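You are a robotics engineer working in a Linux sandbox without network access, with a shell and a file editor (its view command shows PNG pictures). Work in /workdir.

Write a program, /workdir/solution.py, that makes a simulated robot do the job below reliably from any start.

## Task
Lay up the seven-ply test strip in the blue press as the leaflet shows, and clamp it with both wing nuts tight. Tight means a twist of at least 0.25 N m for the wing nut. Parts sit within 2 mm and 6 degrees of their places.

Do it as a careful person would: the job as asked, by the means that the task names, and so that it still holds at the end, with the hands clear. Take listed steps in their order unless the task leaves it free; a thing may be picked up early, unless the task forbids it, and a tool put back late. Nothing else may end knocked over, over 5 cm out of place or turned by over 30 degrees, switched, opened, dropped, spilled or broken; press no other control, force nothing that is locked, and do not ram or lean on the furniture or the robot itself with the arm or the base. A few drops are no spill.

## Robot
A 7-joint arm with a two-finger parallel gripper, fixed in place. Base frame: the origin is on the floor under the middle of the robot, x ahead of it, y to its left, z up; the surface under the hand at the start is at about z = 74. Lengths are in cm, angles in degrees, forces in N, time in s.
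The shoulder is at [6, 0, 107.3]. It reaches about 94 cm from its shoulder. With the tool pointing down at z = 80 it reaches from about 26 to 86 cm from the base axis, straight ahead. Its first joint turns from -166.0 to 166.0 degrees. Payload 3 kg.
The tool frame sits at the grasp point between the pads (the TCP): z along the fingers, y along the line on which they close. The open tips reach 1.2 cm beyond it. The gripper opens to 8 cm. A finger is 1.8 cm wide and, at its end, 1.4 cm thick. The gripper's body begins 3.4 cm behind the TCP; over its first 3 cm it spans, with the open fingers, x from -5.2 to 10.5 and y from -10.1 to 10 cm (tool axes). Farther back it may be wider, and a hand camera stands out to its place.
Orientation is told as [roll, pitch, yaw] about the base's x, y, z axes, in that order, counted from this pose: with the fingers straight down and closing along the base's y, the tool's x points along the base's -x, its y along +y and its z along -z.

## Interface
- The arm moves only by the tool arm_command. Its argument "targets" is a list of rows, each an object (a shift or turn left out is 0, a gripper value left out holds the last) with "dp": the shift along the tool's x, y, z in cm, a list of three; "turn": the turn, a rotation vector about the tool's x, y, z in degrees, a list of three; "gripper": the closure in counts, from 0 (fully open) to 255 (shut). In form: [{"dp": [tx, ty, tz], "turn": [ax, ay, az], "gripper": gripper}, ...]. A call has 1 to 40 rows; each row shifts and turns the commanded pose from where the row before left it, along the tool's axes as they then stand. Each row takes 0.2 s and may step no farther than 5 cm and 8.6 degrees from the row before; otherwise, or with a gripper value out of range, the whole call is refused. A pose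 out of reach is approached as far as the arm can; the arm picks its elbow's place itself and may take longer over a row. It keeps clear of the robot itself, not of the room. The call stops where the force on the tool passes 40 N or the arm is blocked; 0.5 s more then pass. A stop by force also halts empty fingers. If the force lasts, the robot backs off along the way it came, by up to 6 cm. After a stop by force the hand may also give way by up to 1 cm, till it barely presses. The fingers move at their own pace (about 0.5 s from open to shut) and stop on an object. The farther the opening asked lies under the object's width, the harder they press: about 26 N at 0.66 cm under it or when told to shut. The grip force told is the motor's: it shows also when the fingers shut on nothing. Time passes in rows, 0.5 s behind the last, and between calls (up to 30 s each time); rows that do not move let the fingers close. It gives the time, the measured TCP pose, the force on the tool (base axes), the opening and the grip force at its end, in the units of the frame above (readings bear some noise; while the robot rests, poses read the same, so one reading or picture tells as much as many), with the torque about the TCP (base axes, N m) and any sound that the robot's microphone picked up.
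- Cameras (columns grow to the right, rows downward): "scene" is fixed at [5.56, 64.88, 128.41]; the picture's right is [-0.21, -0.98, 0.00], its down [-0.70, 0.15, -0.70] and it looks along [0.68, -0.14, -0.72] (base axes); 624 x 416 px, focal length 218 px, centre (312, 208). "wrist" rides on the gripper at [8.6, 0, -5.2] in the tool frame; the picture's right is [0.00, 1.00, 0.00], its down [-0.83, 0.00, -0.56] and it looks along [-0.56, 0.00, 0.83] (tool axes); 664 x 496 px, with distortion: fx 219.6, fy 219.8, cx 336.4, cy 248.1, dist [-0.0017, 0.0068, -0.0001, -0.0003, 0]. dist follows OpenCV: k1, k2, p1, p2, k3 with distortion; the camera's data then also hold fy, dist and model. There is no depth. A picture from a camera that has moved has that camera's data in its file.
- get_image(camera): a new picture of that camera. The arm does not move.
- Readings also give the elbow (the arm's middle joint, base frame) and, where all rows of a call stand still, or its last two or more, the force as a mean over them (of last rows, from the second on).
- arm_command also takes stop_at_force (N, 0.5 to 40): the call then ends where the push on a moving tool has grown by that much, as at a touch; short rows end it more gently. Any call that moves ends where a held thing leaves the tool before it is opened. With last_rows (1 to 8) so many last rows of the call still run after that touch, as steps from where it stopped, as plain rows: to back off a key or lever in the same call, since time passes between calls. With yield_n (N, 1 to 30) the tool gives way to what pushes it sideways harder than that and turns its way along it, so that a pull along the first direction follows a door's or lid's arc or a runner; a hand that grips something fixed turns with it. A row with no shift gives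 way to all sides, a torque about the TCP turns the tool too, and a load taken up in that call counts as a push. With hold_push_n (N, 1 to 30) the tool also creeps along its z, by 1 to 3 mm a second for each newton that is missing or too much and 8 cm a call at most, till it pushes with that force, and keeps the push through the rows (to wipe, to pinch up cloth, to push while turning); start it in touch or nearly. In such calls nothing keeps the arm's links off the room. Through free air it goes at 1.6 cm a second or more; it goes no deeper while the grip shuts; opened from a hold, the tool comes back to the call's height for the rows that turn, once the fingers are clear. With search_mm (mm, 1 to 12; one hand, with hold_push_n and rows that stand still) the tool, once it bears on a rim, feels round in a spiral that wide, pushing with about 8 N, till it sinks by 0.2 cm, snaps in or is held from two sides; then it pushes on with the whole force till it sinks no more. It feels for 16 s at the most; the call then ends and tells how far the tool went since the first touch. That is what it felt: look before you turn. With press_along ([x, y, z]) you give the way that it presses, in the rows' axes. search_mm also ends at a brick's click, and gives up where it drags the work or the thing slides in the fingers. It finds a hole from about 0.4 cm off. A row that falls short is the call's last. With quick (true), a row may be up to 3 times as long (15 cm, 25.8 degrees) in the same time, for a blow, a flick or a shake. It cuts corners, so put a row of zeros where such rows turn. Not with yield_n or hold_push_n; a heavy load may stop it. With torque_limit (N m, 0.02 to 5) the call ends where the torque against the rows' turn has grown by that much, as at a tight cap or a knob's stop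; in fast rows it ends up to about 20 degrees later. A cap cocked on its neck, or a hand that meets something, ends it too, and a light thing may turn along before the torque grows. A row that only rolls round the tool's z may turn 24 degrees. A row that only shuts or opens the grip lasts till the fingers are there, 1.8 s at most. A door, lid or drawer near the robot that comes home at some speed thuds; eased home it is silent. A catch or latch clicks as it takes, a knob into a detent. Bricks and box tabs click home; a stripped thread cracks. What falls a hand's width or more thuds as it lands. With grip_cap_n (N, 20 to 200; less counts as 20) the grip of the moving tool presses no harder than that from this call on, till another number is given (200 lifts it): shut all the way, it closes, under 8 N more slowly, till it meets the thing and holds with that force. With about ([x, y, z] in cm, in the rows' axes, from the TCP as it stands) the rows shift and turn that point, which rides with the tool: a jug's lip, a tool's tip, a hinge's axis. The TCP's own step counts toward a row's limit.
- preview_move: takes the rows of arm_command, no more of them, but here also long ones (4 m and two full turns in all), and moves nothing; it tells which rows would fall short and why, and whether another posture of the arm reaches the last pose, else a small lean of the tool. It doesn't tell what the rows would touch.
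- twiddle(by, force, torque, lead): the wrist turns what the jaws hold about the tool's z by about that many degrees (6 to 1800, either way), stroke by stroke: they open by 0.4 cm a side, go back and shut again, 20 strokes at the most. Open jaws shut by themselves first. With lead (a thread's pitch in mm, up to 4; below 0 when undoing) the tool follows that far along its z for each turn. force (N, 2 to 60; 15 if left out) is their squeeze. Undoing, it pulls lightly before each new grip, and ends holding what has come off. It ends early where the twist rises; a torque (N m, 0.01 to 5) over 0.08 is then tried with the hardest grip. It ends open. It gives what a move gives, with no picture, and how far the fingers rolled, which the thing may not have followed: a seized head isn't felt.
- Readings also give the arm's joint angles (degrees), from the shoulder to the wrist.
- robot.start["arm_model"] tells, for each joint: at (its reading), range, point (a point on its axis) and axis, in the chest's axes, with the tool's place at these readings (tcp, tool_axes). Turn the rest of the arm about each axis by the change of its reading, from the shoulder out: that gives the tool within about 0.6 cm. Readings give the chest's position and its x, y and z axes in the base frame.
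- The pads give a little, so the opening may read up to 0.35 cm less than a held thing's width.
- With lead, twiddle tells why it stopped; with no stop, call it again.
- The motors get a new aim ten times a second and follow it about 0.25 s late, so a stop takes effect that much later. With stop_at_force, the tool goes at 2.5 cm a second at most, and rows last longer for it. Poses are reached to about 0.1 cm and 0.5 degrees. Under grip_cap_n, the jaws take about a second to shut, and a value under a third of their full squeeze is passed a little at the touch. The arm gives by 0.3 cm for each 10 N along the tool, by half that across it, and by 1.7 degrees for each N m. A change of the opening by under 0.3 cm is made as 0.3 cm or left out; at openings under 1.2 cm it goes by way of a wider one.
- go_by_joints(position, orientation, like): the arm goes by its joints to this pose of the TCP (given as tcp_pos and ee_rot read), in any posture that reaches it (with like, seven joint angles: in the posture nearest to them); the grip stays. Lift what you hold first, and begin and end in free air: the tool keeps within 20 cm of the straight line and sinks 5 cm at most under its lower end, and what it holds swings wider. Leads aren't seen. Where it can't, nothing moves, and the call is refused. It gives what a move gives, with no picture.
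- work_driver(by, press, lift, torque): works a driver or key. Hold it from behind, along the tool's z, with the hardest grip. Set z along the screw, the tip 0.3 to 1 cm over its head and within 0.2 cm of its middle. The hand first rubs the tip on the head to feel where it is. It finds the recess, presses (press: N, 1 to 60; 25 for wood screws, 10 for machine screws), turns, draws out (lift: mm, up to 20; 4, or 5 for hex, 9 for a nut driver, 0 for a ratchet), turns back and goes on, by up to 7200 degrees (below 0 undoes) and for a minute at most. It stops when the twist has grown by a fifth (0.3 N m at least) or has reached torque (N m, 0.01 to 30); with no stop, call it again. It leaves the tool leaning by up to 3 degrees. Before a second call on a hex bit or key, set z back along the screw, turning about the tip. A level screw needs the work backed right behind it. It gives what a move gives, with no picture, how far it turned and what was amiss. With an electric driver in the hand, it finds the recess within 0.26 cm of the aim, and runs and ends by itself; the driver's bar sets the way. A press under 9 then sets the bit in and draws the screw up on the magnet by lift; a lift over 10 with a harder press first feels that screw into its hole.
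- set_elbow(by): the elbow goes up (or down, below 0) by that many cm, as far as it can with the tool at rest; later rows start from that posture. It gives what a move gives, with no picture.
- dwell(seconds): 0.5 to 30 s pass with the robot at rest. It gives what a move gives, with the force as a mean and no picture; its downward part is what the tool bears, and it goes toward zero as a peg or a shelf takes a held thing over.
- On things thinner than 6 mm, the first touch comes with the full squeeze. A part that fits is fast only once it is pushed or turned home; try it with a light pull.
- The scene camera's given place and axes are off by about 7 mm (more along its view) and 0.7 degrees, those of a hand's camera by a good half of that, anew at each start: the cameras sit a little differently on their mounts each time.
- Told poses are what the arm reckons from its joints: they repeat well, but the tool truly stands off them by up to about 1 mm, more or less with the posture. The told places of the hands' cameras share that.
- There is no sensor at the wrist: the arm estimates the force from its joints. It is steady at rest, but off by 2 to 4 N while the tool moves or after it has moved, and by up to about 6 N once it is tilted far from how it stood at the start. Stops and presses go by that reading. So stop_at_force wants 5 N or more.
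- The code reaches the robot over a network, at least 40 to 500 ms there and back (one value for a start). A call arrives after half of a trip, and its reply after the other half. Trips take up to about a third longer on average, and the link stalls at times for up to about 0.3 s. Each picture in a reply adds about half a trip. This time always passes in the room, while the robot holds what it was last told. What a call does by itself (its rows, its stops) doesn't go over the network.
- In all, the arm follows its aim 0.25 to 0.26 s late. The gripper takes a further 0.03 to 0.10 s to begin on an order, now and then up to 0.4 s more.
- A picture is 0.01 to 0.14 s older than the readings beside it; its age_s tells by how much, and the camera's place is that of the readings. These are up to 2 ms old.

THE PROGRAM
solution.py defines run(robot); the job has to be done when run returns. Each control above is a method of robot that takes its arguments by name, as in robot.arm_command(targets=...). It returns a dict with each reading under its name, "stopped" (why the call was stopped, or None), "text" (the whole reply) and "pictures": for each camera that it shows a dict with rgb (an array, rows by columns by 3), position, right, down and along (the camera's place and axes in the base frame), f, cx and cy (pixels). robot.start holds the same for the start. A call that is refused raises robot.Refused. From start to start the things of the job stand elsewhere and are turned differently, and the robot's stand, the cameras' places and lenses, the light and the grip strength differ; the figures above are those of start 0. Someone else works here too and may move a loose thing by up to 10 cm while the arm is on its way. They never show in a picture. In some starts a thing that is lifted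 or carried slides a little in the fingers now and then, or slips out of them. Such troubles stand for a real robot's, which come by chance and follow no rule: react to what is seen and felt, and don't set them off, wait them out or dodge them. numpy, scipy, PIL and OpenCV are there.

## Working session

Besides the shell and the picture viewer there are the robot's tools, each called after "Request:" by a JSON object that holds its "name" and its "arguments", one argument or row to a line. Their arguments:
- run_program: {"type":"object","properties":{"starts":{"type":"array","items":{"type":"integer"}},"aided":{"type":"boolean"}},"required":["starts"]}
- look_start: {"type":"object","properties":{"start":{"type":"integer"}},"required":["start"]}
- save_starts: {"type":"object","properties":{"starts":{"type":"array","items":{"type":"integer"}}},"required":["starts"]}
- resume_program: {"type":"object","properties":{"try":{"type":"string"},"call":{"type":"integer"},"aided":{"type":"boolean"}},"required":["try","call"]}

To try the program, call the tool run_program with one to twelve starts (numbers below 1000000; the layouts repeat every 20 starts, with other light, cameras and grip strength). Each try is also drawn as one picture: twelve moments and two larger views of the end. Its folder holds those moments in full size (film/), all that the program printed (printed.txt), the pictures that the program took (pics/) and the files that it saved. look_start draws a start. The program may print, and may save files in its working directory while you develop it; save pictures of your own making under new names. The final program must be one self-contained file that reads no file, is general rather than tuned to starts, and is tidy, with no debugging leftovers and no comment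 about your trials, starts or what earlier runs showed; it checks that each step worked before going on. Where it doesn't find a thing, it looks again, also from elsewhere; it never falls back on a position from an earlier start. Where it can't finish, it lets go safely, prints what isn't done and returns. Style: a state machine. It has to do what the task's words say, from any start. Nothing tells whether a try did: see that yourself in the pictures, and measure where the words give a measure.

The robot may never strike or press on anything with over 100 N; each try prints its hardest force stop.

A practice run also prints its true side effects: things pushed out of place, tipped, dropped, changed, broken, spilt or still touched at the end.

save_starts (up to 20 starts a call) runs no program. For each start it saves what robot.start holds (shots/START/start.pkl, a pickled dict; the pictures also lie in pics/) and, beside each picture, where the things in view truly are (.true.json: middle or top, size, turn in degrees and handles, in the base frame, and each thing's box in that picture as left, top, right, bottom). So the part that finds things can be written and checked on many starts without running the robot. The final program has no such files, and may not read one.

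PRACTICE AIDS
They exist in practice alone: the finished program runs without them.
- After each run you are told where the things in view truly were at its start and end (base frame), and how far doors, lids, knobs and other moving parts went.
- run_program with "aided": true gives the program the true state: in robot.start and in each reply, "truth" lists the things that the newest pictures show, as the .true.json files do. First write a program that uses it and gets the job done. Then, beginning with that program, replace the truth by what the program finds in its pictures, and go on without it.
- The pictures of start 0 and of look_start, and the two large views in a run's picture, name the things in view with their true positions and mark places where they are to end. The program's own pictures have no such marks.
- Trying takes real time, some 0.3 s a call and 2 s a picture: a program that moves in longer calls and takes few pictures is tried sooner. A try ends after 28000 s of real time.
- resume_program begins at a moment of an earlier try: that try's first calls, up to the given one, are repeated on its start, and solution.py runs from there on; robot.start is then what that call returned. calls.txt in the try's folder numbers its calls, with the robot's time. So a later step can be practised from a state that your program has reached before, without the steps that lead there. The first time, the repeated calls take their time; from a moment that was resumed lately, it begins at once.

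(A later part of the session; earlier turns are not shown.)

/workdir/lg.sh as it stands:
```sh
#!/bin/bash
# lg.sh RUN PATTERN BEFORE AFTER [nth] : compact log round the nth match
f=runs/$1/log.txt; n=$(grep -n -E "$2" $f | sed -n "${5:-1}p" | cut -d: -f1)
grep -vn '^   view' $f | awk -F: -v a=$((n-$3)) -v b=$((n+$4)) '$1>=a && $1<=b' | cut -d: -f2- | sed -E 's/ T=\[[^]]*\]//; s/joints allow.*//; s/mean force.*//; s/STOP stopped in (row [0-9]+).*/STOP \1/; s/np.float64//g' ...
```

Request:
{"name": "run_program", "arguments": {
  "starts": [211,343,321,372,365,353,331,302,339,367]
}}

```text
start 211: the program ran to its end; ended at 1555 s after 774 calls; force stops 1, the hardest at 40 N; side effects: none; picture: runs/038_start211/film.png
truly, at the start (base frame, cm): face veneer middle [58.5, -1.0, 75.9], turned -46.0 degrees; crossband middle [1.8, 54.3, 76.0], turned -49.0 degrees; crossband middle [8.1, 47.6, 76.0], turned -47.0 degrees; crossband middle [14.4, 40.9, 76.0], turned -48.0 degrees; core veneer middle [64.2, 4.8, 75.9], turned -44.0 degrees; crossband middle [7.9, 60.0, 76.0], turned -45.0 degrees; crossband middle [14.2, 53.3, 76.0], turned -46.0 degrees; crossband middle [20.4, 46.5, 76.0], turned -47.0 degrees; core veneer middle [75.9, 16.4, 75.9], turned -45.0 degrees; crossband middle [14.0, 65.7, 76.0], turned -49.0 degrees; crossband middle [20.2, 58.9, 76.0], turned -49.0 degrees; crossband middle [26.5, 52.2, 76.0], turned -45.0 degrees; face veneer middle [69.9, 10.8, 75.9], turned -45.0 degrees; pressure plate middle [40.2, 16.2, 74.5], turned -52.0 degrees; clamp beam middle [38.2, 29.2, 75.5], turned -46.0 degrees; thick washer middle [15.2, 77.3, 75.8], turned -37.0 degrees
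truly, at the end (base frame, cm): face veneer middle [45.7, 37.1, 75.9], turned -45.0 degrees; crossband middle [40.6, 42.1, 76.9], turned -45.0 degrees; crossband middle [45.6, 37.2, 76.3], turned -45.0 degrees; crossband middle [40.6, 42.2, 76.3], turned -45.0 degrees; core veneer middle [45.7, 37.1, 76.6], turned -45.0 degrees; crossband middle [40.6, 42.1, 77.6], turned -45.0 degrees; crossband middle [45.6, 37.2, 76.9], turned -45.0 degrees; crossband middle [50.6, 32.1, 76.3], turned 135.0 degrees; core veneer middle [45.7, 37.1, 77.2], turned -45.0 degrees; crossband middle [45.5, 37.2, 77.6], turned -45.0 degrees; crossband middle [50.6, 32.1, 76.9], turned -45.0 degrees; face veneer middle [45.6, 37.1, 77.9], turned -45.0 degrees; pressure plate middle [45.7, 37.1, 78.5], turned -45.0 degrees; clamp beam middle [45.6, 37.1, 80.5], turned -45.0 degrees; thick washer middle [35.9, 46.9, 82.3], turned -52.0 degrees; wing nut middle [35.9, 46.9, 83.8], turned 77.0 degrees
laid 19 t 1554.8 ['the move was stopped: the held thing left the tool; the comm']

start 343: the program ran to its end; ended at 1724 s after 754 calls; force stops 0; side effects: none; picture: runs/038_start343/film.png
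truly, at the start (base frame, cm): face veneer middle [42.3, -40.4, 75.9], turned -86.0 degrees; crossband middle [37.4, 39.7, 76.0], turned -90.0 degrees; crossband middle [37.7, 30.6, 76.0], turned -88.0 degrees; crossband middle [38.1, 21.4, 76.0], turned -89.0 degrees; core veneer middle [50.4, -39.5, 75.9], turned -84.0 degrees; crossband middle [45.7, 40.0, 76.0], turned -86.0 degrees; crossband middle [46.0, 30.9, 76.0], turned -87.0 degrees; crossband middle [46.4, 21.7, 76.0], turned -88.0 degrees; core veneer middle [66.8, -38.1, 75.9], turned -85.0 degrees; crossband middle [54.0, 40.3, 76.0], turned -90.0 degrees; crossband middle [54.3, 31.1, 76.0], turned -89.0 degrees; crossband middle [54.6, 22.0, 76.0], turned -86.0 degrees; face veneer middle [58.6, -38.6, 75.9], turned -85.0 degrees; pressure plate middle [41.3, 1.5, 74.5], turned -90.0 degrees; clamp beam middle [49.2, -2.4, 75.5], turned -89.0 degrees; thick washer middle [77.3, 39.3, 75.8], turned -84.0 degrees
truly, at the end (base frame, cm): crossband middle [58.5, 1.1, 77.6], turned -90.0 degrees; pressure plate middle [58.5, -6.1, 78.5], turned -90.0 degrees; clamp beam middle [58.5, -6.0, 80.5], turned -90.0 degrees; thick washer middle [58.5, 7.8, 82.2], turned -114.0 degrees; wing nut middle [58.5, -19.8, 83.7], turned -18.0 degrees; wing nut middle [58.5, 7.8, 83.7], turned 148.0 degrees; leaflet middle [85.9, -7.5, 87.3], turned -79.0 degrees; wide stick board middle [46.0, 30.9, 74.9], turned -88.0 degrees; nut board middle [78.3, 29.3, 74.8], turned -84.0 degrees
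laid 19 t 1723.8 []

start 321: the program ran to its end; ended at 1505 s after 766 calls; force stops 0; side effects: none; picture: runs/038_start321/film.png
truly, at the start (base frame, cm): face veneer middle [66.9, -2.8, 75.9], turned -34.0 degrees; crossband middle [6.1, 58.8, 76.0], turned -52.0 degrees; crossband middle [12.0, 51.8, 76.0], turned -50.0 degrees; crossband middle [18.0, 44.8, 76.0], turned -51.0 degrees; core veneer middle [71.3, 4.1, 75.9], turned -32.0 degrees; crossband middle [12.4, 64.2, 76.0], turned -47.0 degrees; crossband middle [18.3, 57.2, 76.0], turned -49.0 degrees; crossband middle [24.3, 50.2, 76.0], turned -49.0 degrees; core veneer middle [80.3, 17.8, 75.9], turned -33.0 degrees; crossband middle [18.7, 69.6, 76.0], turned -52.0 degrees; crossband middle [24.7, 62.6, 76.0], turned -51.0 degrees; crossband middle [30.6, 55.6, 76.0], turned -48.0 degrees; face veneer middle [75.6, 11.1, 75.9], turned -33.0 degrees; pressure plate middle [40.2, 23.2, 74.5], turned -44.0 degrees; clamp beam middle [45.9, 29.2, 75.5], turned -50.0 degrees; thick washer middle [25.3, 76.9, 75.8], turned -44.0 degrees
truly, at the end (base frame, cm): face veneer middle [52.8, 37.1, 77.9], turned -45.0 degrees; pressure plate middle [52.7, 37.2, 78.5], turned -45.0 degrees; clamp beam middle [52.7, 37.1, 80.5], turned -45.0 degrees; thick washer middle [42.9, 46.9, 82.2], turned -60.0 degrees; wing nut middle [42.9, 46.9, 83.7], turned -8.0 degrees; nut board middle [32.5, 70.0, 74.8], turned -44.0 degrees; wide stick board middle [18.3, 57.2, 74.9], turned -50.0 degrees; leaflet middle [74.7, 50.5, 87.3], turned -46.0 degrees
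laid 19 t 1505.3 []

start 372: the program ran to its end; ended at 1644 s after 740 calls; force stops 0; side effects: none; picture: runs/038_start372/film.png
truly, at the start (base frame, cm): face veneer middle [53.5, 7.7, 75.9], turned -49.0 degrees; crossband middle [3.2, 62.7, 76.0], turned -49.0 degrees; crossband middle [9.5, 56.0, 76.0], turned -47.0 degrees; crossband middle [15.8, 49.3, 76.0], turned -48.0 degrees; core veneer middle [59.5, 13.2, 75.9], turned -47.0 degrees; crossband middle [9.3, 68.4, 76.0], turned -44.0 degrees; crossband middle [15.5, 61.7, 76.0], turned -46.0 degrees; crossband middle [21.8, 54.9, 76.0], turned -47.0 degrees; core veneer middle [71.8, 24.1, 75.9], turned -48.0 degrees; crossband middle [15.3, 74.0, 76.0], turned -49.0 degrees; crossband middle [21.6, 67.3, 76.0], turned -48.0 degrees; crossband middle [27.9, 60.6, 76.0], turned -45.0 degrees; face veneer middle [65.5, 18.8, 75.9], turned -48.0 degrees; pressure plate middle [36.2, 26.3, 74.5], turned -49.0 degrees; clamp beam middle [38.5, 36.2, 75.5], turned -44.0 degrees; thick washer middle [25.9, 82.7, 75.8], turned -24.0 degrees
truly, at the end (base frame, cm): face veneer middle [45.6, 44.3, 75.9], turned -45.0 degrees; crossband middle [40.6, 49.2, 76.9], turned -45.0 degrees; crossband middle [45.5, 44.3, 76.3], turned -45.0 degrees; crossband middle [40.6, 49.2, 76.3], turned -45.0 degrees; crossband middle [45.5, 44.3, 76.9], turned -45.0 degrees; face veneer middle [45.6, 44.3, 77.9], turned -45.0 degrees; pressure plate middle [45.6, 44.3, 78.5], turned -45.0 degrees; clamp beam middle [45.6, 44.3, 80.5], turned -45.0 degrees; thick washer middle [35.9, 53.9, 82.2], turned -42.0 degrees; wing nut middle [35.9, 54.0, 83.7], turned 36.0 degrees; wing nut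 middle [55.4, 34.4, 83.7], turned 69.0 degrees; wide stick board middle [15.5, 61.7, 74.9], turned -47.0 degrees; leaflet middle [65.9, 56.9, 87.3], turned -37.0 degrees; nut board middle [35.1, 78.7, 74.8], turned -24.0 degrees
laid 19 t 1643.6 ['the pressure plate is not where it was', 'the move was stopped: stopped in row 5: the held thing left ']

start 365: the program ran to its end; ended at 1547 s after 701 calls; force stops 0; side effects: none; picture: runs/038_start365/film.png
truly, at the start (base frame, cm): face veneer middle [41.6, -32.9, 75.9], turned -74.0 degrees; crossband middle [33.8, 57.6, 76.0], turned -91.0 degrees; crossband middle [34.1, 48.4, 76.0], turned -89.0 degrees; crossband middle [34.3, 39.2, 76.0], turned -90.0 degrees; core veneer middle [49.4, -30.4, 75.9], turned -72.0 degrees; crossband middle [42.1, 57.8, 76.0], turned -86.0 degrees; crossband middle [42.4, 48.6, 76.0], turned -88.0 degrees; crossband middle [42.6, 39.4, 76.0], turned -88.0 degrees; core veneer middle [65.1, -25.7, 75.9], turned -73.0 degrees; crossband middle [50.4, 58.0, 76.0], turned -91.0 degrees; crossband middle [50.7, 48.8, 76.0], turned -90.0 degrees; crossband middle [50.9, 39.6, 76.0], turned -87.0 degrees; face veneer middle [57.2, -27.8, 75.9], turned -73.0 degrees; pressure plate middle [34.0, 3.0, 74.5], turned -98.0 degrees; clamp beam middle [43.3, 8.5, 75.5], turned -88.0 degrees; thick washer middle [62.4, 58.7, 75.8], turned -93.0 degrees
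truly, at the end (base frame, cm): face veneer middle [53.5, 9.0, 75.9], turned -90.0 degrees; crossband middle [53.5, 16.1, 76.3], turned -90.0 degrees; core veneer middle [53.5, 8.9, 76.6], turned -90.0 degrees; crossband middle [53.5, 9.1, 77.5], turned -90.0 degrees; crossband middle [53.5, 9.1, 76.3], turned -90.0 degrees; core veneer middle [53.5, 8.9, 77.2], turned -90.0 degrees; crossband middle [53.5, 16.1, 77.5], turned -90.0 degrees; face veneer middle [53.5, 8.9, 77.9], turned -90.0 degrees; pressure plate middle [53.5, 9.0, 78.5], turned -90.0 degrees; clamp beam middle [53.5, 8.9, 80.5], turned -90.0 degrees; thick washer middle [53.6, 22.8, 82.2], turned -120.0 degrees; wing nut middle [53.5, 22.8, 83.7], turned 102.0 degrees; wing nut middle [53.5, -4.8, 83.7], turned 97.0 degrees; leaflet middle [83.7, 9.9, 87.3], turned -99.0 degrees; nut board middle [61.9, 48.8, 74.8], turned -93.0 degrees; wide stick board middle [42.4, 48.6, 74.9], turned -88.0 degrees
laid 19 t 1546.4 []

start 353: the program ran to its end; ended at 1538 s after 770 calls; force stops 0; side effects: none; picture: runs/038_start353/film.png
truly, at the start (base frame, cm): face veneer middle [61.8, -1.9, 75.9], turned -64.0 degrees; crossband middle [3.1, 54.0, 76.0], turned -51.0 degrees; crossband middle [9.2, 47.1, 76.0], turned -49.0 degrees; crossband middle [15.3, 40.2, 76.0], turned -50.0 degrees; core veneer middle [69.1, 1.9, 75.9], turned -63.0 degrees; crossband middle [9.4, 59.5, 76.0], turned -46.0 degrees; crossband middle [15.4, 52.6, 76.0], turned -48.0 degrees; crossband middle [21.5, 45.7, 76.0], turned -49.0 degrees; core veneer middle [83.8, 9.1, 75.9], turned -64.0 degrees; crossband middle [15.6, 65.0, 76.0], turned -51.0 degrees; crossband middle [21.7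, 58.1, 76.0], turned -50.0 degrees; crossband middle [27.7, 51.2, 76.0], turned -47.0 degrees; face veneer middle [76.3, 5.7, 75.9], turned -64.0 degrees; pressure plate middle [41.3, 13.8, 74.5], turned -39.0 degrees; clamp beam middle [40.0, 28.1, 75.5], turned -42.0 degrees; thick washer middle [20.3, 74.0, 75.8], turned -32.0 degrees
truly, at the end (base frame, cm): face veneer middle [49.2, 33.6, 75.9], turned -45.0 degrees; crossband middle [49.1, 33.7, 76.3], turned -45.0 degrees; crossband middle [44.2, 38.6, 76.3], turned -45.0 degrees; core veneer middle [49.2, 33.6, 77.2], turned -45.0 degrees; crossband middle [49.1, 33.7, 77.6], turned -45.0 degrees; face veneer middle [49.2, 33.6, 77.9], turned -45.0 degrees; pressure plate middle [49.2, 33.5, 78.5], turned -45.0 degrees; clamp beam middle [49.3, 33.6, 80.5], turned -45.0 degrees; thick washer middle [39.4, 43.3, 82.3], turned -47.0 degrees; wing nut middle [58.9, 23.8, 83.7], turned 39.0 degrees; wing nut middle [39.4, 43.3, 83.7], turned -151.0 degrees; wide stick board middle [15.4, 52.6, 74.9], turned -49.0 degrees; leaflet middle [70.0, 51.4, 87.3], turned -51.0 degrees; nut board middle [28.9, 68.8, 74.8], turned -32.0 degrees
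laid 19 t 1538.0 []

start 331: the program ran to its end; ended at 1688 s after 763 calls; force stops 0; side effects: none; picture: runs/038_start331/film.png
truly, at the start (base frame, cm): face veneer middle [58.5, -1.0, 75.9], turned -46.0 degrees; crossband middle [1.8, 54.3, 76.0], turned -49.0 degrees; crossband middle [8.1, 47.6, 76.0], turned -47.0 degrees; crossband middle [14.4, 40.9, 76.0], turned -48.0 degrees; core veneer middle [64.2, 4.9, 75.9], turned -44.0 degrees; crossband middle [7.9, 60.0, 76.0], turned -45.0 degrees; crossband middle [14.2, 53.3, 76.0], turned -46.0 degrees; crossband middle [20.4, 46.5, 76.0], turned -47.0 degrees; core veneer middle [75.9, 16.4, 75.9], turned -45.0 degrees; crossband middle [14.0, 65.7, 76.0], turned -49.0 degrees; crossband middle [20.2, 58.9, 76.0], turned -49.0 degrees; crossband middle [26.5, 52.2, 76.0], turned -45.0 degrees; face veneer middle [69.9, 10.8, 75.9], turned -45.0 degrees; pressure plate middle [40.2, 16.2, 74.5], turned -52.0 degrees; clamp beam middle [38.2, 29.2, 75.5], turned -46.0 degrees; thick washer middle [15.2, 77.3, 75.8], turned -37.0 degrees
truly, at the end (base frame, cm): face veneer middle [45.7, 37.1, 77.9], turned -45.0 degrees; pressure plate middle [45.6, 37.1, 78.5], turned -45.0 degrees; clamp beam middle [45.5, 37.1, 80.5], turned -45.0 degrees; thick washer middle [35.8, 46.8, 82.2], turned -52.0 degrees; wing nut middle [35.9, 46.9, 83.7], turned 16.0 degrees; wide stick board middle [14.2, 53.3, 74.9], turned -47.0 degrees; nut board middle [23.2, 71.3, 74.8], turned -37.0 degrees; leaflet middle [73.2, 49.3, 87.3], turned -26.0 degrees
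laid 19 t 1688.2 ['the wing nut is not where it was']

start 302: the program ran to its end; ended at 1475 s after 763 calls; force stops 0; side effects: none; picture: runs/038_start302/film.png
truly, at the start (base frame, cm): face veneer middle [66.1, 3.9, 75.9], turned -49.0 degrees; crossband middle [9.0, 53.5, 76.0], turned -48.0 degrees; crossband middle [15.4, 47.0, 76.0], turned -45.0 degrees; crossband middle [21.9, 40.4, 76.0], turned -46.0 degrees; core veneer middle [72.1, 9.5, 75.9], turned -47.0 degrees; crossband middle [14.8, 59.3, 76.0], turned -43.0 degrees; crossband middle [21.3, 52.8, 76.0], turned -45.0 degrees; crossband middle [27.8, 46.3, 76.0], turned -45.0 degrees; core veneer middle [84.3, 20.4, 75.9], turned -48.0 degrees; crossband middle [20.7, 65.2, 76.0], turned -48.0 degrees; crossband middle [27.2, 58.7, 76.0], turned -47.0 degrees; crossband middle [33.7, 52.1, 76.0], turned -44.0 degrees; face veneer middle [78.0, 15.1, 75.9], turned -48.0 degrees; pressure plate middle [37.8, 25.7, 74.5], turned -48.0 degrees; clamp beam middle [47.1, 28.0, 75.5], turned -39.0 degrees; wing nut middle [46.5, 63.6, 75.0], turned 124.0 degrees
truly, at the end (base frame, cm): face veneer middle [52.7, 37.2, 75.9], turned -45.0 degrees; crossband middle [47.7, 42.1, 76.9], turned -45.0 degrees; crossband middle [52.6, 37.2, 76.3], turned -45.0 degrees; crossband middle [47.7, 42.2, 76.3], turned -45.0 degrees; core veneer middle [52.7, 37.2, 76.6], turned -45.0 degrees; crossband middle [57.7, 32.1, 76.9], turned 135.0 degrees; crossband middle [52.6, 37.2, 76.9], turned -45.0 degrees; crossband middle [57.7, 32.1, 76.3], turned 135.0 degrees; core veneer middle [52.6, 37.2, 77.2], turned -45.0 degrees; crossband middle [57.7, 32.1, 77.5], turned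 135.0 degrees; crossband middle [52.6, 37.2, 77.6], turned -45.0 degrees; crossband middle [47.7, 42.1, 77.6], turned 135.0 degrees; face veneer middle [52.6, 37.2, 77.9], turned -45.0 degrees; pressure plate middle [52.7, 37.2, 78.5], turned -45.0 degrees; clamp beam middle [52.6, 37.2, 80.5], turned -45.0 degrees; thick washer middle [42.9, 46.9, 82.2], turned -62.0 degrees
laid 19 t 1474.5 []

start 339: the program ran to its end; ended at 1615 s after 704 calls; force stops 0; side effects: none; picture: runs/038_start339/film.png
truly, at the start (base frame, cm): face veneer middle [69.1, -6.8, 75.9], turned -24.0 degrees; crossband middle [3.6, 52.5, 76.0], turned -49.0 degrees; crossband middle [10.0, 45.9, 76.0], turned -46.0 degrees; crossband middle [16.4, 39.3, 76.0], turned -47.0 degrees; core veneer middle [72.3, 0.8, 75.9], turned -23.0 degrees; crossband middle [9.6, 58.3, 76.0], turned -44.0 degrees; crossband middle [16.0, 51.7, 76.0], turned -46.0 degrees; crossband middle [22.4, 45.0, 76.0], turned -46.0 degrees; core veneer middle [78.9, 15.8, 75.9], turned -24.0 degrees; crossband middle [15.6, 64.0, 76.0], turned -49.0 degrees; crossband middle [22.0, 57.4, 76.0], turned -48.0 degrees; crossband middle [28.3, 50.8, 76.0], turned -44.0 degrees; face veneer middle [75.3, 8.4, 75.9], turned -24.0 degrees; pressure plate middle [35.4, 19.5, 74.5], turned -39.0 degrees; clamp beam middle [39.8, 27.2, 75.5], turned -44.0 degrees; thick washer middle [23.2, 70.4, 75.8], turned -44.0 degrees
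truly, at the end (base frame, cm): pressure plate middle [49.2, 33.6, 78.5], turned -45.0 degrees; clamp beam middle [49.1, 33.6, 80.5], turned -45.0 degrees; thick washer middle [39.4, 43.3, 82.2], turned -69.0 degrees; wing nut middle [58.9, 23.8, 83.7], turned -13.0 degrees; wing nut middle [39.4, 43.3, 83.7], turned -164.0 degrees; leaflet middle [65.0, 54.0, 87.3], turned -43.0 degrees; nut board middle [30.3, 63.4, 74.8], turned -44.0 degrees; wide stick board middle [16.0, 51.7, 74.9], turned -46.0 degrees
laid 19 t 1615.1 []

start 367: the program ran to its end; ended at 1464 s after 721 calls; force stops 0; side effects: none; picture: runs/038_start367/film.png
truly, at the start (base frame, cm): face veneer middle [66.7, 2.0, 75.9], turned -38.0 degrees; crossband middle [2.1, 56.8, 76.0], turned -52.0 degrees; crossband middle [8.0, 49.7, 76.0], turned -50.0 degrees; crossband middle [14.0, 42.7, 76.0], turned -51.0 degrees; core veneer middle [71.6, 8.6, 75.9], turned -37.0 degrees; crossband middle [8.4, 62.1, 76.0], turned -47.0 degrees; crossband middle [14.3, 55.1, 76.0], turned -49.0 degrees; crossband middle [20.3, 48.1, 76.0], turned -50.0 degrees; core veneer middle [81.6, 21.6, 75.9], turned -38.0 degrees; crossband middle [14.7, 67.5, 76.0], turned -52.0 degrees; crossband middle [20.7, 60.5, 76.0], turned -51.0 degrees; crossband middle [26.6, 53.5, 76.0], turned -48.0 degrees; face veneer middle [76.4, 15.2, 75.9], turned -38.0 degrees; pressure plate middle [36.4, 18.2, 74.5], turned -42.0 degrees; clamp beam middle [35.8, 31.7, 75.5], turned -46.0 degrees; thick washer middle [19.0, 80.3, 75.8], turned -52.0 degrees
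truly, at the end (base frame, cm): pressure plate middle [45.7, 37.1, 78.5], turned -45.0 degrees; clamp beam middle [45.6, 37.1, 80.5], turned -45.0 degrees; thick washer middle [55.4, 27.4, 82.2], turned -97.0 degrees; thick washer middle [35.8, 46.9, 82.3], turned -66.0 degrees; wing nut middle [35.9, 46.9, 83.8], turned 166.0 degrees; wing nut middle [55.4, 27.4, 83.7], turned -29.0 degrees; wide stick board middle [14.3, 55.1, 74.9], turned -50.0 degrees; leaflet middle [65.3, 59.1, 87.3], turned -29.0 degrees; nut board middle [25.3, 72.4, 74.8], turned -52.0 degrees
laid 19 t 1464.3 []
```

```bash
cd /workdir; W=170 ./lg.sh 038_start211 'passed its limit' 16 24 1;  W=150 ./lg.sh 038_start331 'TROUBLE' 8 1 1
```

```text
  locate [33.87 76.02 75.07 61.91 81.56 78.95] 0.8855579345324576 
== grasp [18 laid] after call 487 t=872 cpu=126
   #488 arm t=875 p=[35.5, 76.42, 75.55] r=[0.2, 15.8, -164.7] F=[1.7, 2.2, 0.3] w=6.91 g=0  
   #489 arm t=876 p=[35.55, 76.46, 75.52] r=[0.2, 16.3, -164.7] F=[0.5, 3.2, -0.4] w=5.32 g=35  
   #490 arm t=878 p=[35.53, 76.45, 87.56] r=[0.2, 16.2, -164.8] F=[0.1, 0.8, -1.1] w=5.32 g=35  
== carry [18 laid] after call 490 t=878 cpu=126
  in hand [ 0.02 -0.16 -0.05  0.    0.   -0.  ] 0.9 
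   #492 go_ t=883 p=[26.62, 31.22, 87.59] r=[0.1, 16.4, 75.2] F=[-0.2, 1.9, -2.5] w=5.32 g=35  
  in hand [ 0.02  0.15  0.02 -0.    0.    0.  ] 0.9 
== park [18 laid] after call 493 t=883 cpu=127
   #494 arm t=885 p=[26.74, 31.24, 77.53] r=[0.1, 16.4, 75.3] F=[0.8, 0.5, -0.5] w=5.32 g=35  
   #495 arm t=887 p=[26.78, 31.22, 75.48] r=[0.0, 16.4, 75.3] F=[0.3, 1.0, -1.4] w=5.32 g=34 STOP row 7
   #496 arm t=888 p=[26.78, 31.22, 75.48] r=[0.0, 16.4, 75.3] F=[-0.1, 1.3, -2.2] w=6.51 g=0  
   #497 arm t=890 p=[26.76, 31.24, 87.6] r=[0.0, 16.4, 75.2] F=[1.1, 0.9, -0.6] w=6.51 g=0  
== choose [18 laid] after call 497 t=890 cpu=127
== examine [18 laid] after call 497 t=890 cpu=127
   #498 arm t=891 p=[26.76, 31.22, 87.58] r=[0.0, 16.4, 75.2] F=[1.0, 0.9, -0.5] w=7.99 g=0  
   #499 go_ t=894 p=[26.95, 31.69, 86.49] r=[-0.1, -0.2, 6.7] F=[1.2, -0.1, -2.8] w=7.99 g=0  stops so far: 1, the hardest at 40 N
   #501 go_ t=896 p=[26.94, 31.69, 86.48] r=[0.2, 0.0, 86.8] F=[0.1, 1.2, -0.3] w=7.99 g=0  stops so far: 1, the hardest at 40 N
   #503 go_ t=900 p=[26.93, 31.7, 86.48] r=[0.1, -0.2, 166.6] F=[0.0, 1.2, 0.4] w=7.99 g=0  stops so far: 1, the hardest at 40 N
  nut [ 27.15  32.96  74.92  90.38 -11.61 -10.85] tilt 90.9379390300949 [26.86 31.8  74.9 ] 0.8828127474066837
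== choose [18 laid] after call 504 t=900 cpu=128
  grip wing nut 7.94 (array([ 26.73,  31.32,  75.57,  21.11, -27.16,  73.62]), (6.842489677314906))
== approach [18 laid] after call 504 t=900 cpu=137
   #505 go_ t=914 p=[26.71, 31.34, 87.61] r=[-0.1, -32.1, 75.7] F=[2.6, 0.5, -0.1] w=7.99 g=0  stops so far: 1, the hardest at 40 N
   #506 arm t=915 p=[26.71, 31.33, 87.6] r=[-0.1, -32.0, 75.7] F=[2.8, 0.2, -0.1] w=6.91 g=0  
  locate [ 27.19  32.98  74.96  90.24 -11.6  -11.08] 0.9117008616018378 
   #508 arm t=916 p=[26.78, 31.35, 79.11] r=[0.0, -31.7, 75.7] F=[-0.5, 0.8, 0.5] w=6.91 g=0  
   #485 arm t=984 p=[35.58, 76.43, 87.57] r=[0.0, 16.0, -164.2] F=[1.0, -1.8, -0.5] w=6.91 g=0  
  locate [33.89 75.93 74.95 62.47 82.65 79.14] 0.870786793573029 
   #487 arm t=986 p=[35.56, 76.39, 79.05] r=[0.1, 16.0, -164.2] F=[1.5, -1.7, -0.7] w=6.91 g=0  
  locate [33.78 75.9  74.71 62.6  82.94 78.93] 0.42341556888287535 
  TROUBLE the wing nut is not where it was
== recover [18 laid] after call 488 t=986 cpu=132
```

```bash
cd /workdir && wc -l src/*.py && cat build.py && grep -n "def park" -A45 src/f_job.py | cut -c1-150
```

```text
  158 src/a_head.py
  389 src/b_vision.py
  233 src/c_arm.py
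  160 src/d_bench.py
  254 src/e_plan.py
  646 src/f_job.py
   71 src/z_debug.py
 1911 total
"""build.py dev [RUNDIR CALL [extra.py]] | final"""
import sys,glob,pickle,base64,zlib,re
core=''.join(open(f).read() for f in sorted(glob.glob('/workdir/src/[a-y]_*.py')))
if sys.argv[1]=='final':
    out=''.join(l for l in core.splitlines(True) if not l.rstrip().endswith('#D'))
else:
    out=core+open('/workdir/src/z_debug.py').read()
    if len(sys.argv)>3:
        r=glob.glob('/workdir/runs/'+sys.argv[2]+'*')[0]; n=int(sys.argv[3])
        S=pickle.load(open(glob.glob(r+'/**/states.pkl',recursive=True)[0],'rb')); s=[x for x in S if x[0]==n][-1 if len(sys.argv)>4 else 0]; print(r,s[:3])
        st=pickle.load(open('/workdir/shots/0/start.pkl','rb'))
        out+='_RESUME=(%d,%r,%r)\n'%(n,base64.b64encode(zlib.compress(s[3])),{k:st[k] for k in ('arm_model','chest position')})
        if len(sys.argv)>4: out+=open(sys.argv[4]).read()+'\n_EXTRA=extra\n'
open('/workdir/solution.py','w').write(out); compile(out,'s','exec')
388:    def park(self):
389-        arm, part = self.arm, self.part
390-        tool = letting_go(part.kind, self.goal, self.held)
391-        arm.move(shift(z=2) @ tool)
392-        arm.lower(shift(z=-0.1) @ tool, 8)
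393-        part.pose, part.examined, part.shifted = arm.tool @ self.held, False, True
394-        self.setbacks += 1
395-        self.let_go()
396-        if part.kind is not NUT:
397-            part.pose = self.goal
398-        return self.choose
399-
400-    def let_go(self):
401-        self.arm.open_to(self.grip.width + 1.0)
402-        self.holding = False
403-        self.rise()
404-
405-    def lay(self):
406-        """Lower a ply or the plate between the guides and let it go just over the stack."""
407-        arm, step = self.arm, self.step
408-        tool = letting_go(step.kind, self.goal, self.held)
409-        if step.kind is BAND:
410-            tool = shift(*(-ENTRY * self.butting)) @ tool
411-            if step.x < 0:
412-                tool = hover(tool, max(tool[2, 3], (self.goal @ self.grip.hold)[2, 3] + BAND.size[2] + 0.15))
413-        above = shift(z=GUIDE_TOP + 0.5 - step.base) @ tool
414-        arm.move(above)
415-        arm.settle(above, 0.06, 0.4 if step.kind is BAND else 0.15)
416-        arm.lower(tool, 12)
417-        log('let go', twist_of(inv(self.bench.press.pose) @ arm.tool @ self.held))  #D
418-        if arm.tool[2, 3] > tool[2, 3] + 0.2:
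419-            raise Trouble('the %s does not go in' % step.name)
420-        return self.butt if step.kind is BAND else self.release
421-
422-    def butt(self):
423-        """Let a crossband down onto the stack and slide it up to the stop or its neighbour."""
424-        arm = self.arm
425-        if self.step.x < 0:
426-            arm.glide(shift(*(2 * ENTRY * self.butting)) @ arm.aim, step=0.1, stop_at_force=7)
427-            log('at stop', twist_of(inv(self.bench.press.pose) @ arm.tool @ self.held))  #D
428-        arm.open_to(self.grip.width + 0.4)
429-        self.holding = False
430-        low = squared(arm.aim)
431-        low = hover(low, self.goal[2, 3] - BAND.size[2] + 0.1 + tip_depth(low))
432-        if differs(arm.aim, low, 0.05, 1.0):
433-            arm.move(low)
```

```bash
cd /workdir && cat src/c_arm.py
```

```text
# ---------------------------------------------------------------- the arm

CRUISE, STRETCH, FOREARM = TABLE + 13.6, 71.5, 7.8


def hover(tool, height):
    return shift(z=height - tool[2, 3]) @ tool


def squared(tool):
    """The pose turned about its fingertips so that they close on a level line."""
    tips, closing = apply(tool, (0, 0, 1.2)), tool[:3, 1]
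    return shift(*tips) @ turn(*np.degrees(np.cross(closing, closing * (1, 1, 0)))) @ shift(*-tips) @ tool


class Trouble(Exception):
    """A step did not go as it should."""


class Arm:
    """The robot's controls, its kinematics and the pose that it was last told to take."""

    def __init__(self, robot):
        self.robot, self.eye = robot, Eye()
        model = robot.start['arm_model']
        chest = np.array(robot.start['chest position'], float)
        self.rest, self.limits = np.array(model['at'], float), np.array(model['range'], float)
        self.pivots = np.array(model['point'], float) + chest
        self.axes = np.array(model['axis'], float) / norm(model['axis'], axis=1, keepdims=True)
        self.rest_tool = shift(*(chest + model['tcp']))
        self.rest_tool[:3, :3] = Rotation.from_matrix(np.transpose(model['tool_axes'])).as_matrix()
        self.shoulder, self.wrist = self.pivots[0], apply(inv(self.rest_tool), self.pivots[5])
        self.read(robot.start)
        self.aim = self.tool

    def read(self, reply):
        self.reply = reply
        self.tool = shift(*reply['tcp_pos']) @ tool_turn(*reply['ee_rot'])
        self.joints = np.array(reply['joint angles'], float)
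        self.opening, self.stopped = reply['gripper_width'], reply['stopped']

    def forward(self, joints):
        """The tool's pose, and each joint's pivot and axis."""
        pose, pivots, axes = np.eye(4), [], []
        for pivot, axis, change in zip(self.pivots, self.axes, joints - self.rest):
            pivots.append(pose[:3, :3] @ pivot + pose[:3, 3])
            axes.append(pose[:3, :3] @ axis)
            link = turn(*(axis * change))
            link[:3, 3] = pivot - link[:3, :3] @ pivot
            pose = pose @ link
        return pose @ self.rest_tool, np.array(pivots), np.array(axes)

    def too_far(self, target):
        shoulder = apply(inv(target), self.shoulder)
        return np.hypot(norm(shoulder[:2]) - norm(self.wrist[:2]), shoulder[2] - self.wrist[2]) > STRETCH

    def solve(self, target, like=None):
        """Joint angles for a pose inside the limits, with the elbow up or like given ones; None if there are none."""
        if self.too_far(target):
            return None
        azimuth = heading(apply(target, (0, 0, self.wrist[2])) - self.shoulder)
        joints = np.array([azimuth, 15, 0, 115, 0, 55, azimuth - heading(target[:3, 1]) + 90] if like is None else like)
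        free = [0, 1, 3, 4, 5, 6]
        for _ in range(40):
            tool, pivots, axes = self.forward(joints)
            error = np.r_[target[:3, 3] - tool[:3, 3], 30 * np.radians(twist_of(target @ inv(tool))[3:])]
            if norm(error) < 0.02:
                joints[6] = (joints[6] + 225) % 360 - 225
                inside = (joints > self.limits[:, 0] + 2.5) & (joints < self.limits[:, 1] - 2.5)
                return joints if inside.all() and joints[3] > 40 else None
            slopes = np.vstack([np.cross(axes, tool[:3, 3] - pivots).T, 30 * axes.T])[:, free]
            step = np.degrees(np.linalg.solve(slopes.T @ slopes + 2 * np.eye(6), slopes.T @ error))
            joints[free] += step * min(1, 25 / abs(step).max())
        return None

    def forearm(self, joints):
        """The middles of balls that enclose the forearm and the wrist."""
        _, pivots, axes = self.forward(joints)
        line = np.linspace(pivots[3], pivots[5], 9)[3:]
        return np.vstack([line, line[-3:] + 8.5 * axes[5]])

    def over(self, tool, height=CRUISE):
        """The pose at cruising height over this one, or farther out where the arm would fold too far."""
        outward = tool[:2, 3] - self.shoulder[:2]
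        for distance in (0, 3, 6, 9):
            high = hover(shift(*(outward / norm(outward) * distance)) @ tool, height)
            if self.solve(high) is not None:
                return high
        return None

    def posture(self, tool, obstacles):
        """Joint angles for a pose that can be reached straight from above with the forearm clear; else None."""
        low = self.solve(tool)
        if low is None or obstacles.gap(self.forearm(low), FOREARM) < 0:
            return None
        high = self.over(tool)
        return low if high is not None and abs(low - self.solve(high)).max() < 50 else None

    def polar(self, azimuth, radius, height):
        return shift(*self.shoulder[:2], height) @ turn(z=azimuth) @ shift(radius)

    def look(self):
        return View(self.eye, self.robot.get_image(camera='wrist')['pictures']['wrist'], self.tool, self.opening)

    def command(self, rows, target, **options):
        self.read(self.robot.arm_command(targets=rows, **options))
        self.aim = self.tool if self.stopped or 'hold_push_n' in options else target

    def check_arrival(self):
        """After a move through free air, go on from where the tool is if that is not where it was sent."""
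        if differs(self.aim, self.tool, 0.2, 1.2):
            self.aim = self.tool
        if self.stopped:
            raise Trouble('the move was stopped: %s' % self.stopped)

    def rows(self, targets, step=3.0, swing=8.0):
        """Rows that take the tool in straight lines through the targets; each makes good the rounding of the last."""
        rows, start, pose = [], self.aim, self.aim
        for target in targets:
            twist = twist_of(inv(start) @ target)
            count = int(max(1, np.ceil(norm(twist[:3]) / step), np.ceil(norm(twist[3:]) / swing - 0.01)))
            for k in range(1, count + 1):
                row = twist_of(inv(pose) @ start @ pose_of(twist * k / count))
                row = np.r_[row[:3].round(2), row[3:].round(1)]
                rows.append({'dp': row[:3].tolist(), 'turn': row[3:].tolist()})
                pose = pose @ pose_of(row)
            start = target
        return rows

    def glide(self, *targets, step=3.0, swing=8.0, **options):
        """Move in straight lines; tells whether the call ran to its end."""
        self.command(self.rows(targets, step, swing), targets[-1], **options)
        return not self.stopped

    def move(self, *targets, **options):
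        self.glide(*targets, **options)
        self.check_arrival()

    def lower(self, target, force):
        """Go down to a pose, slowly over the last bit, unless something is met."""
        self.glide(*(shift(z=0.15 * k) @ target for k in range(4, -1, -1)), step=0.6, stop_at_force=force)

    def swing(self, joints, splits=3):
        """Go to a posture by the joints; in halves if the robot finds the whole way too wide."""
        target = self.forward(joints)[0]
        angles = Rotation.from_matrix((target @ DOWN)[:3, :3]).as_euler('xyz', degrees=True)
        try:
            self.read(self.robot.go_by_joints(position=target[:3, 3].tolist(), orientation=angles.tolist(),
                                              like=joints.tolist()))
        except self.robot.Refused:
            if not splits:
                raise
            for stop in ((self.joints + joints) / 2, joints):
                self.swing(stop, splits - 1)
        self.aim = target
        self.check_arrival()

    def settle(self, target, slack=0.035, angle=0.15):
        """The arm ignores tiny steps, so come at the target anew until it reads right."""
        for _ in range(5):
            error = inv(target) @ self.tool
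            askew = norm(twist_of(target @ error @ inv(target))[3:] * (0.3, 0.3, 1)) > angle
            if not askew and apart(self.tool, target) <= slack:
                return
            self.move(shift(z=0.3) @ target @ turn(z=1.4 * askew), target)

    def feel(self):
        """Bear down lightly and feel round for a hole."""
        self.command([{}] * 3, self.aim, hold_push_n=8, search_mm=4, press_along=(-self.aim[2, :3]).tolist())

    def open_to(self, width):
        self.command([{'gripper': int(np.clip(255 * (1 - width / 8), 0, 255))}], self.aim)


# ---------------------------------------------------------------- keeping clear

BODY = np.vstack([lattice(np.linspace(-1.7, 1.7, 4), np.linspace(-9.9, 9.9, 23), [-3.4]),
                  lattice([-2.15, 2.15], np.linspace(-10.2, 10.2, 19), [-4.2, -6, -8, -10, -11.5, -13]),
                  lattice([-1, 0, 1], [-10.2, 10.2], [-4.2, -6, -8, -10, -18]),
                  lattice([-3.2, -4.2, -5.2], np.linspace(-2.7, 2.7, 6), [-4.5, -6.4, -8.5]),
                  lattice(np.linspace(4.5, 9.7, 6), np.linspace(-3, 3, 6), [-5.0]),
                  lattice([6, 8.5, 10.8], [-3, -1, 1, 3], [-6.6, -8.5])]
                 + [circle(14) * 5.6 - (0, 0, back) for back in (12, 16, 20, 25, 30)])


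@lru_cache(256)
def finger_points(opening):
    rings = [lattice(np.linspace(-half, half, 4), opening / 2 + np.linspace(inner, outer, 4), [z])
             for z, half, inner, outer in ((1.2, 0.9, 0, 1.4), (0.2, 0.9, 0, 1.45), (-0.8, 0.95, 0, 1.6),
                                           (-1.7, 1.0, 0.15, 2.1), (-2.6, 1.05, 0.3, 2.6))]
    return np.vstack(rings + [ring * (1, -1, 1) for ring in rings])


def tip_depth(tool, opening=0.0):
    """How far the lowest corner of the fingertips lies under the TCP."""
    return -(lattice((-0.9, 0.9), (-opening / 2, opening / 2), [1.2]) @ tool[2, :3]).min()


def post(pose, length, width, top=0.0):
    """A box that stands under the pose and reaches down through the bench."""
    return pose @ shift(z=top - 10), (length / 2, width / 2, 10)


class Obstacles:
    """The bench top and boxes on it."""

    def __init__(self, boxes=()):
        self.frames = np.array([inv(pose) for pose, _ in boxes]).reshape(-1, 4, 4)
        self.halves = np.array([half for _, half in boxes], float).reshape(-1, 3)

    def distances(self, points, within):
        """Each point's distance from the nearest box; below zero inside one."""
        middle = points.mean(0)
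        bounds = norm(np.maximum(abs(self.frames[:, :3] @ np.r_[middle, 1]) - self.halves, 0), axis=1)
        near = bounds < norm(points - middle, axis=1).max() + within
        frames = self.frames[near]
        beyond = abs(frames[:, :3, :3] @ points.T + frames[:, :3, 3:]) - self.halves[near, :, None]
        return (norm(np.maximum(beyond, 0), axis=1) + np.minimum(beyond.max(1), 0)).min(0, initial=within)

    def gap(self, points, radius=0.0):
        """The room round points, or round balls about them."""
        return min(self.distances(points, 5 + radius).min(), points[:, 2].min() - TABLE) - radius

    def room(self, tool, opening, lift=0.0):
        """The room round the hand, whose body is to keep a little farther off than its fingers."""
        return min(self.gap(apply(shift(z=lift) @ tool, finger_points(opening))), self.gap(apply(tool, BODY)) - 0.3)

    def grip_room(self, tool, opening, width):
        """The room for a grip, in which the fingertips may come close to what is under them."""
        if any(self.gap(apply(tool, finger_points(span))) < 0.02 for span in (opening, width - 0.1)):
            return -1.0
        return self.room(tool, opening, 0.45)
```

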